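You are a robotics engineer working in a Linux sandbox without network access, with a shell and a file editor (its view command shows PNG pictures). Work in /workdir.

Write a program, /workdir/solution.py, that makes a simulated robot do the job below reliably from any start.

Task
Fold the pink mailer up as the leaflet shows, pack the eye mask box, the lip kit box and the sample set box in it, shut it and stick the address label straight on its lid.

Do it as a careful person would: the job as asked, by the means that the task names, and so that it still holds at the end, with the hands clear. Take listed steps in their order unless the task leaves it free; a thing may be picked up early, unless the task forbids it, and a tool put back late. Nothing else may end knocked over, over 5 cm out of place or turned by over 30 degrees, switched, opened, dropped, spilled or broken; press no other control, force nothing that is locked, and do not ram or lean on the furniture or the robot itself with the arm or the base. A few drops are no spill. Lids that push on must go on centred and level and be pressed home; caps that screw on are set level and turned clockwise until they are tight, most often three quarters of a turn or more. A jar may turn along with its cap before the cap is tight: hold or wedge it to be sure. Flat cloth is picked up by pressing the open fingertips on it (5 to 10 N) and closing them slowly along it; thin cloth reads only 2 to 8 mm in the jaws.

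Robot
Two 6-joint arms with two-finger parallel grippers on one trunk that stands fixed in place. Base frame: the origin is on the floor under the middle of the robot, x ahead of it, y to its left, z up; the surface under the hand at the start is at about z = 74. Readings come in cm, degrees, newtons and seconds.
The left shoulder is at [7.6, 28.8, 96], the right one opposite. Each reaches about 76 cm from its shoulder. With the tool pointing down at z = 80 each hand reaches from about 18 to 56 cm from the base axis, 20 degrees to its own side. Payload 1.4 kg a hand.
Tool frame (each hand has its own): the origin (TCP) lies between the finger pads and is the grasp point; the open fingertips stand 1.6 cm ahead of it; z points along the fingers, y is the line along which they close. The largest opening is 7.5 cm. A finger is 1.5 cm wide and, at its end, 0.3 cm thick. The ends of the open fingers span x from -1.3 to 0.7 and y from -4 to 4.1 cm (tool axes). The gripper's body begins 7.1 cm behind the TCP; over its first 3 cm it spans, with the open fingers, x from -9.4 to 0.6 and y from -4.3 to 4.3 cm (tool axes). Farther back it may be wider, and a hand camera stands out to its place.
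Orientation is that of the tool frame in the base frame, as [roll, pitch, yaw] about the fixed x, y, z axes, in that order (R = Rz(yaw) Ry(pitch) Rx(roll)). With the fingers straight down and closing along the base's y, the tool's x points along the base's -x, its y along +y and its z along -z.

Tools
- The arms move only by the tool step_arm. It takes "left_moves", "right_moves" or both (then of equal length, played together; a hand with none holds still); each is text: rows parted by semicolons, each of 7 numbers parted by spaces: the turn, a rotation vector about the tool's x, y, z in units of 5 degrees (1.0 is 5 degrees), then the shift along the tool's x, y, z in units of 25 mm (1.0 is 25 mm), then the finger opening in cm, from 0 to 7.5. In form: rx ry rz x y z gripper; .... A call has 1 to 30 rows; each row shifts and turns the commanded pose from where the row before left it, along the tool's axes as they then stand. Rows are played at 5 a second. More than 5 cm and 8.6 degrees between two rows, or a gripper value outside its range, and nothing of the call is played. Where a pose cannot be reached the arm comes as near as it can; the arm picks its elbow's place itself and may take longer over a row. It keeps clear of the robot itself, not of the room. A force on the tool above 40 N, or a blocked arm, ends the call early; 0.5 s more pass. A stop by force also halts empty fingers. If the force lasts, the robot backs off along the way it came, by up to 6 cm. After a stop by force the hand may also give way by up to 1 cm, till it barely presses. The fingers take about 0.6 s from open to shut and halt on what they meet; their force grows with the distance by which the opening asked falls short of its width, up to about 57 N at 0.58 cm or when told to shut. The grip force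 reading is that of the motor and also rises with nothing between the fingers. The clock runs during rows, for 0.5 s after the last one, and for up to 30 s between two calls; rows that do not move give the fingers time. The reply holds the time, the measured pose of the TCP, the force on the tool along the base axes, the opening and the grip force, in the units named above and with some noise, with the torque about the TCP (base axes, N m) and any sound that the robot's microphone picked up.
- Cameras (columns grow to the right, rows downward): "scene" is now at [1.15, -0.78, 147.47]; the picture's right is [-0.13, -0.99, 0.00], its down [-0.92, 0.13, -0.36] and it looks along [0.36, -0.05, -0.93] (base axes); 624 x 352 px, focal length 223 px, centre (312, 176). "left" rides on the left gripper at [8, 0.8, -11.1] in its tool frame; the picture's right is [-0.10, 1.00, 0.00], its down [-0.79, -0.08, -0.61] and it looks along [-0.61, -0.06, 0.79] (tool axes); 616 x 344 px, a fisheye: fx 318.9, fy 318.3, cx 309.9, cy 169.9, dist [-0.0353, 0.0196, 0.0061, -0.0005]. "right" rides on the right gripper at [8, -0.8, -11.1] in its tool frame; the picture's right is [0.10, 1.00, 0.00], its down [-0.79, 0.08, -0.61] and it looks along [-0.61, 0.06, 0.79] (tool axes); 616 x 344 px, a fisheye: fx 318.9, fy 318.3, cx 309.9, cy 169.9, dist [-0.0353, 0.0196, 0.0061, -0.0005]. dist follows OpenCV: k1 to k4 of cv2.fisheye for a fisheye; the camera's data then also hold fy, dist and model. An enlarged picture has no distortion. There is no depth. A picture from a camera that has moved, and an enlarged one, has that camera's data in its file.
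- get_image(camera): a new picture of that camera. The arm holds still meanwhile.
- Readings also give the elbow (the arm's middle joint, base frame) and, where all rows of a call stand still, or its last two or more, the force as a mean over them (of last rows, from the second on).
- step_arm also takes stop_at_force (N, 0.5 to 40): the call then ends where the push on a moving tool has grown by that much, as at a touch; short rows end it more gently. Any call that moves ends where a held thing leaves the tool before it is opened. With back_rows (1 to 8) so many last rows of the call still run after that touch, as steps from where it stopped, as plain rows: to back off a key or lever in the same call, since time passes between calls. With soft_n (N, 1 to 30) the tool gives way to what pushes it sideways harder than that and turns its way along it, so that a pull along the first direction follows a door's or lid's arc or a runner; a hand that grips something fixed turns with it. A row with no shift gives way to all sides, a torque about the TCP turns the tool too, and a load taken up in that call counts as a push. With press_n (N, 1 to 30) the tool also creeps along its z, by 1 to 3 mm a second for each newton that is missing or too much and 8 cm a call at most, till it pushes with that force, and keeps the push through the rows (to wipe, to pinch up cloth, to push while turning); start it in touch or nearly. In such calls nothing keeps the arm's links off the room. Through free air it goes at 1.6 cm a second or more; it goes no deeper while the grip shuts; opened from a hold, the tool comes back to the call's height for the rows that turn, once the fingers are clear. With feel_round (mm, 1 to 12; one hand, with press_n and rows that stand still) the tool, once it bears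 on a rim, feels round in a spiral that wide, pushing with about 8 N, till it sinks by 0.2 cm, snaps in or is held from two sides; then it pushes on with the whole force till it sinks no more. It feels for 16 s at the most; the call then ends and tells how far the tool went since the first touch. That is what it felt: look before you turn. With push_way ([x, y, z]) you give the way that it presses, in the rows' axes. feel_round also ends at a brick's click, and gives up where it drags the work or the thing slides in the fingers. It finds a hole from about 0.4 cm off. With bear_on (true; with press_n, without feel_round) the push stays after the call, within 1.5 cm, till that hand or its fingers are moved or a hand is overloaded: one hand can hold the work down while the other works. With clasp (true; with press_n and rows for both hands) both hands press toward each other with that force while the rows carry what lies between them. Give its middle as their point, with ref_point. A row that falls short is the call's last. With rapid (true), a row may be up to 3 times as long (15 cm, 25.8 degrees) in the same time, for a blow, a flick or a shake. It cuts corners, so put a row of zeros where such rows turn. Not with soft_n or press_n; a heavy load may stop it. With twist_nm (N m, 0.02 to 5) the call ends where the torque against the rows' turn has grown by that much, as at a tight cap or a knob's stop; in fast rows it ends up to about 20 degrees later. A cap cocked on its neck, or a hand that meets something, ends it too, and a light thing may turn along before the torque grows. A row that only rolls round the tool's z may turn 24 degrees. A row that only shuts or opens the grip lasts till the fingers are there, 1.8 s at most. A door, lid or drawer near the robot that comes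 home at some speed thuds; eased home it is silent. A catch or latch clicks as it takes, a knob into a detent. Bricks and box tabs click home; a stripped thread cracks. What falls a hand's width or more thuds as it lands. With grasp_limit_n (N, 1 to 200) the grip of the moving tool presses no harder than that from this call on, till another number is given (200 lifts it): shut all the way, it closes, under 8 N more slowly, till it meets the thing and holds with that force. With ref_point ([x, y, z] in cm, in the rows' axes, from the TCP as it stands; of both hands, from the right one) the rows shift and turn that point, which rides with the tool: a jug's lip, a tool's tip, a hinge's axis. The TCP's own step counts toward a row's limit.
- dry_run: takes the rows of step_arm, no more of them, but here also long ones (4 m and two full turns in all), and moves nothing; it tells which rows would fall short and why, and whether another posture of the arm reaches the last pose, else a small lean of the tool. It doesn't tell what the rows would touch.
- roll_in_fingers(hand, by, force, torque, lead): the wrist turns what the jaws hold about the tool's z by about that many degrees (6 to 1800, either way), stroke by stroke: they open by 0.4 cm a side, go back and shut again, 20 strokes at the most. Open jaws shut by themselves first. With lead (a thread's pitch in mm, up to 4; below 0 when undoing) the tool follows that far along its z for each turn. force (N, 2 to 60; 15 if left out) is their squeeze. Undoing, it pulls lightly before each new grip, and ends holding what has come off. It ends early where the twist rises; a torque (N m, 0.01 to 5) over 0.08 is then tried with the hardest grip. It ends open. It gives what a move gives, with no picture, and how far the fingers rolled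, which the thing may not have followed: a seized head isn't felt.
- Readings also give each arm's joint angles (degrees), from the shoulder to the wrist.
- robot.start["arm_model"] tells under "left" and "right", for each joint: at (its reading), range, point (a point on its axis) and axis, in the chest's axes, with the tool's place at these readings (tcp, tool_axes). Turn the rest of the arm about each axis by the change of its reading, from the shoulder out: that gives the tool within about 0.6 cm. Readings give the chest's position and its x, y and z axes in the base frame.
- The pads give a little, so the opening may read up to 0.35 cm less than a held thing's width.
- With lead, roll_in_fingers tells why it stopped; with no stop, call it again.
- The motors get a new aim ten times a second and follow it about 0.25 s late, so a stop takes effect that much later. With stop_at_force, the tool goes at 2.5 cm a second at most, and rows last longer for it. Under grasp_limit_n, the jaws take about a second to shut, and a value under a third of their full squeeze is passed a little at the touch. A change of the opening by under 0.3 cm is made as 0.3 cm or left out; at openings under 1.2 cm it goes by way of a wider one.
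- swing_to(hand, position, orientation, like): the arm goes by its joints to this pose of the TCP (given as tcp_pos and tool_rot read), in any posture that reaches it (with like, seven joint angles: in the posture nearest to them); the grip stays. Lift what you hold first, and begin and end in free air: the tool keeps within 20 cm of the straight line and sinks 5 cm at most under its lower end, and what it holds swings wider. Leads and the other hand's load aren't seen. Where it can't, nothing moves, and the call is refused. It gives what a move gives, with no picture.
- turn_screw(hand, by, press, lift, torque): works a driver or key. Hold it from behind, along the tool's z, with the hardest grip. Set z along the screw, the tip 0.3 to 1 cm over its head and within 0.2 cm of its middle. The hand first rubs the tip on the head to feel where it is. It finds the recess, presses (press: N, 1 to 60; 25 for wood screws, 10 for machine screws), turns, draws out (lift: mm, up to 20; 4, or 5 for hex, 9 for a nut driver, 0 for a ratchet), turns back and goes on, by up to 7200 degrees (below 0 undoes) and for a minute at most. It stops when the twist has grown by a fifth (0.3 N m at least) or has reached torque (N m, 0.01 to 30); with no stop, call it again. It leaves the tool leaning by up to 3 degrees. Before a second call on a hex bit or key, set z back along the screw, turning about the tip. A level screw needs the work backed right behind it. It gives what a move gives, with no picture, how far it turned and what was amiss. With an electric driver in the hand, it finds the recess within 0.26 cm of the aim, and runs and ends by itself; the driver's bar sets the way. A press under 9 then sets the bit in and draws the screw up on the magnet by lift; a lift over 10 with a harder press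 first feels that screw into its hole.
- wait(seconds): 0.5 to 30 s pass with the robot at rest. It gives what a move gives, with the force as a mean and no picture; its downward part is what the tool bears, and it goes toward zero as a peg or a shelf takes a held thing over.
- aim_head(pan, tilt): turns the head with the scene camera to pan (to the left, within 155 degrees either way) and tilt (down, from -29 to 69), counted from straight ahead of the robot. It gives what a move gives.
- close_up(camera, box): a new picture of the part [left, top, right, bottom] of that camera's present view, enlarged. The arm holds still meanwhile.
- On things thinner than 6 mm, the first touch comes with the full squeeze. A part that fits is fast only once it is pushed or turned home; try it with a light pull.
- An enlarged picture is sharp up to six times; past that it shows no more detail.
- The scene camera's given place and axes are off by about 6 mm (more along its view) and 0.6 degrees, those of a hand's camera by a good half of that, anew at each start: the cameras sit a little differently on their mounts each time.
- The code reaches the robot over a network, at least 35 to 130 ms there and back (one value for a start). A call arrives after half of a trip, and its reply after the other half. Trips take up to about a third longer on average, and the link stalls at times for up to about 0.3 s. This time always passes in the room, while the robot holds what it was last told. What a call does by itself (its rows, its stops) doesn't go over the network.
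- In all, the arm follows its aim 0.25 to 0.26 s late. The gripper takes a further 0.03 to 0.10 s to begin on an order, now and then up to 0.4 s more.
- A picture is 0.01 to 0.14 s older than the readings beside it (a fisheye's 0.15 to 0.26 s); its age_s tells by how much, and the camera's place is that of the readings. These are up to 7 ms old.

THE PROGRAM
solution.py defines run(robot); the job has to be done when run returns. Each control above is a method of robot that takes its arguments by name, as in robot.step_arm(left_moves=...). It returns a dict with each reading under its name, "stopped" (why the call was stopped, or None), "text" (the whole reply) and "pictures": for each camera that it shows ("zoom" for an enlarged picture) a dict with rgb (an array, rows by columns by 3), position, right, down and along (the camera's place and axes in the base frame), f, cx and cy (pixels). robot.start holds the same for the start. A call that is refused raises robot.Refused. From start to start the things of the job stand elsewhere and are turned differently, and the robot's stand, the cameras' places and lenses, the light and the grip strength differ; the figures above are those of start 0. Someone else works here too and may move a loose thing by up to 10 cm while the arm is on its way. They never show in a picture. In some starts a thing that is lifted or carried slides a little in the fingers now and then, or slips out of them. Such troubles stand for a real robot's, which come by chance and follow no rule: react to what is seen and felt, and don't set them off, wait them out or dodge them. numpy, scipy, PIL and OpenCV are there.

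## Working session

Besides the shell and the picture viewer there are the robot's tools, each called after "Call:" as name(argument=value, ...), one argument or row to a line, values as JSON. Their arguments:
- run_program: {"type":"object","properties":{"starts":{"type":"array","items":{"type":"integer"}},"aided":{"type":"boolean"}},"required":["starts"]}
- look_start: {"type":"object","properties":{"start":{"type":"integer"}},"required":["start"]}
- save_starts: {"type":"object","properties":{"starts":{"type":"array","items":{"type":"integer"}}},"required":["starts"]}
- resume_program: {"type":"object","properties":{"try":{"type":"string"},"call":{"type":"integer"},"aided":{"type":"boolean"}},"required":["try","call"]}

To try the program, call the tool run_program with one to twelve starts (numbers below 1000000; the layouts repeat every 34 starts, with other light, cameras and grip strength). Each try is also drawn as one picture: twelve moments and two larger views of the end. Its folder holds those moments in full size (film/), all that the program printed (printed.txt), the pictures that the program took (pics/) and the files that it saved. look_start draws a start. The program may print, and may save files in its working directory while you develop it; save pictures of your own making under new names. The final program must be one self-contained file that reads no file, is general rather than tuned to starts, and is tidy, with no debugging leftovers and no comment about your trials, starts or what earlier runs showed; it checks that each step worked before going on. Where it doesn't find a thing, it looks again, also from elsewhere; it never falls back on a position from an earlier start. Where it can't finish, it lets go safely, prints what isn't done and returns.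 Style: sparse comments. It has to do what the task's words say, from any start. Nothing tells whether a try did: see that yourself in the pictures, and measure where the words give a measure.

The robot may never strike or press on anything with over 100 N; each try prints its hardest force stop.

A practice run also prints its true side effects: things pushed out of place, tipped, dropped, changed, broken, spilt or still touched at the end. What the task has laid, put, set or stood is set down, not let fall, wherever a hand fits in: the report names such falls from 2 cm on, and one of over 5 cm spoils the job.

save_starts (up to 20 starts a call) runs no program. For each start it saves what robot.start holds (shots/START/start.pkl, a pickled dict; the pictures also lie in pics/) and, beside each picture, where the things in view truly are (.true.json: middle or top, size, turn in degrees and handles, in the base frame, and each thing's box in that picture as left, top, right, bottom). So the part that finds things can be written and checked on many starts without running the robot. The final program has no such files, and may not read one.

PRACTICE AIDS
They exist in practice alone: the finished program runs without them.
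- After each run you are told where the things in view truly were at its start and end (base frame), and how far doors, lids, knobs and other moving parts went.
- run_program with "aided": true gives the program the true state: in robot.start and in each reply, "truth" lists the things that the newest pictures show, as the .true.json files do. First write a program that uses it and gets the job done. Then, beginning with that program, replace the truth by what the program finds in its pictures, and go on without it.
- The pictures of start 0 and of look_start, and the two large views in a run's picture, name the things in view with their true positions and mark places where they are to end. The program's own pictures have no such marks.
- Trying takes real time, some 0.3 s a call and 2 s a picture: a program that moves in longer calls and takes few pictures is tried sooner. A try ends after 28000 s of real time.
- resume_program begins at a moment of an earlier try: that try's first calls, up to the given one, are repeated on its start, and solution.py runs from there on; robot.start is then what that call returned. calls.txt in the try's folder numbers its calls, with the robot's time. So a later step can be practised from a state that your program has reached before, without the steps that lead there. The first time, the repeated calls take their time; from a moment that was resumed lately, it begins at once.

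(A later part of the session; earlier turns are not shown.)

```bash
cd /workdir && ls && ls src dev && wc -l src/*.py dev/lib.py dev/dbg.py dev/e.py
```

```text
dev
m1.png
m2.png
pics
runs
shots
solution.py
src
start0
dev:
base.py
body.py
calfit.pkl
clear.py
dbg.py
draw.py
dry.py
e.py
e034.py
e035.py
e1.py
env.py
fit.py
geo.py
last.sh
lay.py
lib.py
mk.sh
model.py
mont.py
t.py
t2.py
t3.py

src:
a_geo.py
b_arm.py
c_view.py
d_model.py
e_fit.py
e_gcartons.py
f_job.py
g_pack.py
  106 src/a_geo.py
  298 src/b_arm.py
   75 src/c_view.py
  145 src/d_model.py
  185 src/e_fit.py
   57 src/e_gcartons.py
   44 src/f_job.py
  111 src/g_pack.py
  115 dev/lib.py
   73 dev/dbg.py
   21 dev/e.py
 1230 total
```

```bash
cd /workdir && cat src/a_geo.py src/b_arm.py
```

```text
"""Fold the pink mailer, pack the three boxes, shut it and stick on the label."""
import re
from collections import namedtuple

import cv2
import numpy as np
from scipy.optimize import minimize
from scipy.spatial.transform import Rotation

TABLE = 74.0
HANDS = ("left", "right")
X, Y, Z = np.eye(3)
TIP = 1.6 * Z
TRUNK = np.array([16.4, 39.4, 87.5])
DOWN = np.diag([-1.0, 1.0, -1.0])


class Failed(Exception):
    """A step of the job could not be done."""


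def V(*a):
    return np.array(a, float)


def unit(v):
    return np.asarray(v, float) / np.linalg.norm(v)


def cs(a):
    return np.cos(np.radians(a)), np.sin(np.radians(a))


def wrap(a, period=360.0):
    return (a + period / 2) % period - period / 2


def turn(v):
    return cv2.Rodrigues(np.radians(np.asarray(v, float)))[0]


def rotvec(R):
    return np.degrees(Rotation.from_matrix(R).as_rotvec())


def rx(a):
    return turn(a * X)


def ry(a):
    return turn(a * Y)


def rz(a):
    return turn(a * Z)


def ori(heading, tilt=0.0, roll=0.0):
    """Fingers tilted from straight down towards the heading, then rolled."""
    return rz(heading) @ ry(-tilt) @ DOWN @ rz(roll)


def bearing(v):
    return float(np.degrees(np.arctan2(v[1], v[0])))


class Pose(namedtuple("Pose", "p R grip push free", defaults=(None, np.zeros(3), False))):
    """A pose of a hand. push: the force (N) of the fingertips; free: reached by the joints, not in a line."""

    def moved(self, shift):
        return self._replace(p=self.p + shift, push=np.zeros(3))

    def back(self, distance):
        return self.moved(-distance * self.R[:, 2])

    def opened(self, grip):
        return self._replace(grip=grip)

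    def pushing(self, push):
        return self._replace(push=push)

    def freely(self):
        return self._replace(free=True)


class Block(namedtuple("Block", "centre R half")):
    """A box in the room."""

    def distance(self, points):
        beyond = np.abs((points - self.centre) @ self.R) - self.half
        return np.linalg.norm(np.maximum(beyond, 0), axis=-1) + np.minimum(beyond.max(-1), 0)


def at(point, R, grip=None, finger=0, push=np.zeros(3)):
    """Pose with a fingertip (finger = +-1) or the middle of both tips at the point."""
    offset = TIP + (finger * grip / 2 * Y if finger else 0)
    return Pose(np.asarray(point, float) - R @ offset, R, grip, push)


def tool(along, closing):
    """Orientation with the fingers pointing along one direction and the tool's y nearest to the other."""
    z = unit(along)
    x = unit(np.cross(closing, z))
    return np.c_[x, np.cross(z, x), z]


class Arm:
    """Kinematics of one arm, with the errors between its readings and its true pose."""
    USED = [0, 1, 3, 4, 5, 6]
    # joint zeros, mount of the arm, mount of the camera (degrees, cm)
    SPREAD = V(1.2, 1.2, 1.2, 1.8, 1.3, 2.2, .3, .3, .3, .6, .6, .05, .3, .3, .3, .25, .25, .25)
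    SAG = V(0, 0.09, 0.15, 0.25, 0.45, 0)
    FRICTION = V(0.3, 0.7, 0.45, 0.45, 0.45, 0.35)
    STIFFNESS = V(1.4, 1.4, 1.4, 0.175, 0.175, 0.175)
    HAND = V(*[(x, y, -8.6, 1.5) for x in (-7.9, -4.4, -0.9) for y in (-3, 0, 3)], (-4.4, 0, -13, 3.3),
             (-4.4, 0, -17, 3.3), (-3, 0, -5, 2.5), (1.5, 0, -13.5, 1), (5, 0, -12.7, 1), (8.5, 0, -12, 1.9))

    def __init__(self, name, start):
        model, chest = start["arm_model"][name], V(*start["chest position"])
        self.name = name
        self.side = 1 if name == "left" else -1
        self.zero = np.array(model["at"])[self.USED]
        self.limits = np.array(model["range"])[self.USED]
        self.points = np.array(model["point"])[self.USED] + chest
        self.axes = np.array([unit(model["axis"][i]) for i in self.USED])
        self.tcp = model["tcp"] + chest
        u, _, vt = np.linalg.svd(np.array(model["tool_axes"]).T)
        self.tool = u @ vt
        self.error = np.zeros(len(self.SPREAD))
        self.q = self.zero.copy()
        self.read(start)
        self.sync(self.read_p, self.read_R)
        self.grip = float(np.clip(self.opening, 0, 7.5))
        self.adrift = False

    def forward(self, q):
        R, t, points, axes = np.eye(3), np.zeros(3), [], []
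        for axis, point, angle in zip(self.axes, self.points, q - self.zero):
            points.append(R @ point + t)
            axes.append(R @ axis)
            Q = turn(axis * angle)
            t = t + R @ (point - Q @ point)
            R = R @ Q
        return R @ self.tcp + t, R @ self.tool, np.array(points), np.array(axes)

    def inverse(self, p, R, q=None, margin=0.0):
        """Joint angles for a pose and how far they miss it."""
        if q is None:
            heading = self.axes[0, 2] * bearing(p - 24 * R[:, 2] - self.points[0])
            q = V(heading, 35, 110, 20, 90, 0)
        for _ in range(40):
            p1, R1, points, axes = self.forward(q)
            miss = np.r_[p - p1, 20 * cv2.Rodrigues(R @ R1.T)[0].ravel()]
            if np.linalg.norm(miss) < 0.005:
                break
            J = np.r_[np.cross(axes, p1 - points).T, 20 * axes.T]
            step = np.degrees(np.linalg.solve(J.T @ J + 0.3 * np.eye(6), J.T @ miss))
            step *= min(1, 20 / np.abs(step).max())
            q = np.clip(q + step, self.limits[:, 0] + margin, self.limits[:, 1] - margin)
            q[2] = max(q[2], 12)
        return q, float(np.linalg.norm(miss))

    def sag(self, q):
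        p, R, points, axes = self.forward(q)
        masses = ((points[1:3].mean(0), 2, 0.9), (points[2:4].mean(0), 3, 1.2),
                  (points[4], 4, 0.4), (p - 11 * R[:, 2], 6, 0.9))
        torque = np.zeros(6)
        for centre, joints, kg in masses:
            torque[:joints] -= 0.098 * kg * np.cross(axes, centre - points)[:joints, 2]
        return self.SAG * (torque - V(0, 7, 0, 0, 0, 0))

    def true_pose(self, q, error=None):
        e = self.error if error is None else error
        p, R = self.forward(q + e[:6] + self.sag(q))[:2]
        Q = turn(e[9:12])
        return self.points[0] + e[6:9] + Q @ (p - self.points[0]), Q @ R

    def joints_for(self, pose, near=None):
        """Joint readings at which the hand truly has this pose, and by how much it falls short."""
        e, Q = self.error, turn(self.error[9:12])
        p = self.points[0] + Q.T @ (pose.p - self.points[0] - e[6:9])
        q, miss = self.inverse(p, Q.T @ pose.R, None if near is None else near + e[:6], -5.0)
        q = q - e[:6] - self.sag(q)
        return q, miss + np.maximum(0, np.maximum(self.limits[:, 0] + 1.5 - q, q - self.limits[:, 1] + 1.5)).sum()

    def reaches(self, poses):
        q = None
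        for pose in poses:
            q, miss = self.joints_for(pose, q)
            if miss > 0.1:
                return False
        return True

    def links(self, q):
        """Spheres (centres, radii) along the forearm, the wrist, the hand, its fingers and its camera."""
        p, R, points, _ = self.forward(q)
        hand = p + V((-3.8, 0, -18.4), (-4.4, 0, -9), (-3, 0, -5), TIP, (0, 0, -14), (8.5, 0, -12)) @ R.T
        ends = ((points[2], 6.0, points[3], 6.0), (points[3], 4.7, points[4], 4.7), (hand[0], 4.3, hand[1], 5.3),
                (hand[2], 3.0, hand[3], 0.0), (hand[4], 1.5, hand[5], 1.5))
        spheres = np.vstack([np.linspace(np.r_[a, r], np.r_[b, s], 7) for a, r, b, s in ends])
        return spheres[:, :3], spheres[:, 3]

    def hull(self, q):
        """Spheres (centres, radii) that fill the arm from its elbow to the roots of its fingers."""
        p, R, points, _ = self.forward(q)
        arm = np.vstack([np.linspace(points[2], points[3], 6), np.linspace(points[3], points[4], 3)])
        return np.vstack([arm, p + self.HAND[:, :3] @ R.T]), np.r_[np.full(len(arm), 4.0), self.HAND[:, 3]]

    def clearance(self, q, blocks):
        centres, radii = self.hull(q)
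        return min([(block.distance(centres) - radii).min() for block in blocks], default=np.inf)

    def gap(self, q, other, other_q):
        (a, r), (b, s) = self.links(q), other.links(other_q)
        return (np.linalg.norm(a[:, None] - b, axis=2) - r[:, None] - s).min()

    def room(self, q):
        """How far the arm stays from the trunk, the table and the ends of its joints' ranges."""
        centres, radii = self.links(q)
        beyond = np.abs(centres) - TRUNK
        trunk = np.linalg.norm(np.maximum(beyond, 0), axis=1) + np.minimum(beyond.max(1), 0) - radii
        table = (centres[:, 2] - radii - TABLE)[np.r_[0:21, 28:35]]
        return min(trunk.min(), table.min(), np.minimum(q - self.limits[:, 0], self.limits[:, 1] - q).min() / 3)

    def rate(self, poses):
        """The least room along the poses (below zero where they are out of reach), and the joints at each."""
        q, worst, joints = None, np.inf, []
        for pose in poses:
            q, miss = self.joints_for(pose, q)
            worst = min(worst, self.room(q) if miss < 0.1 else -miss)
            joints.append(q)
        return worst, joints

    def read(self, reply):
        self.read_p = V(*reply[self.name + "_tcp_pos"])
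        self.read_R = Rotation.from_euler("xyz", reply[self.name + "_tool_rot"], degrees=True).as_matrix()
        self.q = self.inverse(self.read_p, self.read_R, np.array(reply[self.name + "_joint angles"])[self.USED], -5.0)[0]
        self.opening = reply[self.name + "_opening"]
        self.force = V(*reply[self.name + "_contact_force"])

    def sync(self, p, R):
        self.sent = (p, R)
        self.aim = self.inverse(p, R, self.q, -5.0)[0]
        self.lead, self.push = np.zeros(6), np.zeros(3)

    @property
    def pose(self):
        return Pose(*self.true_pose(self.q), self.opening)

    @property
    def goal(self):
        return Pose(*self.true_pose(self.aim), self.grip, self.push)

    def tip(self, finger=0):
        p, R, opening = self.pose[:3]
        return p + R @ (TIP + finger * opening / 2 * Y)

    def counts(self, way, speed, spin):
        """How many steps each leg of the way takes."""
        legs = zip([self.goal, *way], way)
        return [int(np.ceil(max(np.linalg.norm(b.p - a.p) / speed, np.linalg.norm(rotvec(a.R.T @ b.R)) / spin,
                                np.linalg.norm(b.push - a.push) / 3.5, 0.5) - 0.02)) for a, b in legs]

    def plan(self, way, counts):
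        """Evenly spaced steps along the way: joint readings, opening and push."""
        last, q, out = self.goal, self.aim, []
        for pose, count in zip(way, counts):
            pose = pose._replace(grip=last.grip) if pose.grip is None else pose
            if pose.free:
                out += self.travel(q, last.grip, pose)
                last, q = pose, out[-1][0]
                continue
            swing = rotvec(last.R.T @ pose.R)
            for k in np.arange(1, count + 1) / count:
                q, miss = self.joints_for(Pose(last.p + k * (pose.p - last.p), last.R @ turn(k * swing)), q)
                if miss > 3.0:
                    raise Failed(f"the {self.name} hand cannot reach {np.round(pose.p)}")
                out.append((np.clip(q, self.limits[:, 0] + 1.5, self.limits[:, 1] - 1.5),
                            last.grip + k * (pose.grip - last.grip), last.push + k * (pose.push - last.push)))
            last = pose
        return out

    def travel(self, q, grip, pose):
        """Steps that take the joints straight from q to the pose."""
        end, miss = self.joints_for(pose)
        if miss > 3.0:
            raise Failed(f"the {self.name} hand cannot reach {np.round(pose.p)}")
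        end = np.clip(end, self.limits[:, 0] + 1.5, self.limits[:, 1] - 1.5)
        hands = [self.forward(q + k * (end - q))[:2] for k in np.linspace(0, 1, 9)]
        fastest = max(max(np.linalg.norm(b[0] - a[0]) / 3.6, np.linalg.norm(rotvec(a[1].T @ b[1])) / 6.5)
                      for a, b in zip(hands, hands[1:]))
        count = int(8 * fastest) + 1
        return [(q + k * (end - q), grip + k * (pose.grip - grip), np.zeros(3)) for k in np.arange(1, count + 1) / count]

    def rows(self, steps):
        """Rows for step_arm; each joint is led by its friction and by the push that it has to give."""
        out = []
        for q, grip, push in steps:
            p, R, points, axes = self.forward(q)
            torque = np.cross(axes, p + R @ TIP - points) / 100 @ np.c_[push, self.push]
            give, before = (torque / self.STIFFNESS[:, None]).T
            self.lead = np.clip(self.lead + 4 * (q - self.aim) + give - before, -self.FRICTION, self.FRICTION)
            p, R = self.forward(np.clip(q + self.lead + give, self.limits[:, 0] + 0.5, self.limits[:, 1] - 0.5))[:2]
            p0, R0 = self.sent
            swing, shift = rotvec(R0.T @ R), R0.T @ (p - p0)
            part = 1 / max(1, np.linalg.norm(swing) / 8.5, np.linalg.norm(shift) / 4.9)
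            p, R = p0 + part * R0 @ shift, R0 @ turn(part * swing)
            row = np.r_[part * swing / 5, part * shift / 2.5, np.clip(grip, 0, 7.5)]
            out.append(" ".join(f"{x:.4f}" for x in row))
            self.sent, self.aim, self.grip, self.push = (p, R), q, grip, push
        return "; ".join(out)


class Rig:
    """The robot, moved and read in true coordinates."""
    HEAD_SPREAD = V(.45, .45, .7, .45, .45, .45)

    def __init__(self, robot):
        self.robot = robot
        self.left, self.right = (Arm(name, robot.start) for name in HANDS)
        self.arms = {"left": self.left, "right": self.right}
        self.head_error = np.zeros(6)
        self.scene = robot.start["pictures"]["scene"]
        self.reply = robot.start
        self.clicks = 0

    def call(self, name, **args):
        self.reply = getattr(self.robot, name)(**args)
        for arm in self.arms.values():
            if arm.name + "_tcp_pos" in self.reply:
                arm.read(self.reply)
        return self.reply

    def move(self, ways, speed=3.0, spin=6.5, together=False, **options):
        """Play the ways {arm: [poses]}; speed in cm and spin in degrees a row. together: pose for pose in step."""
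        for arm, way in ways.items():
            if arm.adrift and way[0].free:
                self.resync(arm)
        counts = {arm: arm.counts(way, speed, spin) for arm, way in ways.items()}
        if together:
            counts = dict.fromkeys(ways, np.max(list(counts.values()), 0))
        plans = {arm: arm.plan(way, counts[arm]) for arm, way in ways.items()}
        count, done = max(map(len, plans.values())), 0
        plans = {arm: steps + steps[-1:] * (count - len(steps)) for arm, steps in plans.items()}
        while done < count:
            reply = self.play({arm: steps[done:done + 30] for arm, steps in plans.items()}, **options)
            if "out of reach" in reply["text"]:
                for arm in plans:
                    arm.adrift = True
            if not reply["stopped"]:
                done += 30
                continue
            # A stop sets the commands of both hands to their readings; a hand that was holding takes up its push again.
            idle = {arm: [(arm.aim, arm.grip, arm.push)] * 2 for arm in self.arms.values() if arm not in plans}
            for arm in self.arms.values():
                arm.sync(arm.read_p, arm.read_R)
                arm.adrift = True
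            if idle:
                self.play(idle)
            slip = re.search(r"row (\d+)[^:]*: the held thing left", reply["text"])
            if not slip:
                return False
            done += max(int(slip[1]) - 1, 1)
        return True

    def play(self, plans, **options):
        reply = self.call("step_arm", **{arm.name + "_moves": arm.rows(steps) for arm, steps in plans.items()}, **options)
        self.clicks += reply["text"].count("click")
        return reply

    def go(self, arm, *way, **options):
        return self.move({arm: way}, **options)

    def grip(self, arm, opening, limit=200):
        """Work the fingers alone and wait for them."""
        self.play({arm: [(arm.aim, opening, arm.push)] * 2}, grasp_limit_n=limit)
        return arm.opening

    def resync(self, arm):
        """Command the present pose outright, since rows only add to a command that is no longer known exactly."""
        p, R = arm.forward(arm.q)[:2]
        try:
            self.call("swing_to", hand=arm.name, position=p.tolist(), like=np.insert(arm.q, 2, 0).tolist(),
                      orientation=Rotation.from_matrix(R).as_euler("xyz", degrees=True).tolist())
        except self.robot.Refused:
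            return
        arm.sync(p, R)
        arm.adrift = False

    def hand_view(self, arm):
        return View(self.call("get_image", camera=arm.name)["pictures"][arm.name], self, arm)

    def scene_view(self, centre=None, half=None):
        """The whole scene, or an enlargement that spans half (cm) to each side of the centre."""
        if centre is None:
            self.scene = self.call("get_image", camera="scene")["pictures"]["scene"]
            return View(self.scene, self)
        whole = View(self.scene, self)
        reach = self.scene["f"] * half / ((centre - whole.eye) @ whole.axes[2]) * whole.size / whole.size[0]
        middle = np.clip(whole.px(centre), reach, whole.size - reach)
        box = np.r_[middle - reach, middle + reach].astype(int).tolist()
        return View(self.call("close_up", camera="scene", box=box)["pictures"]["zoom"], self)
```

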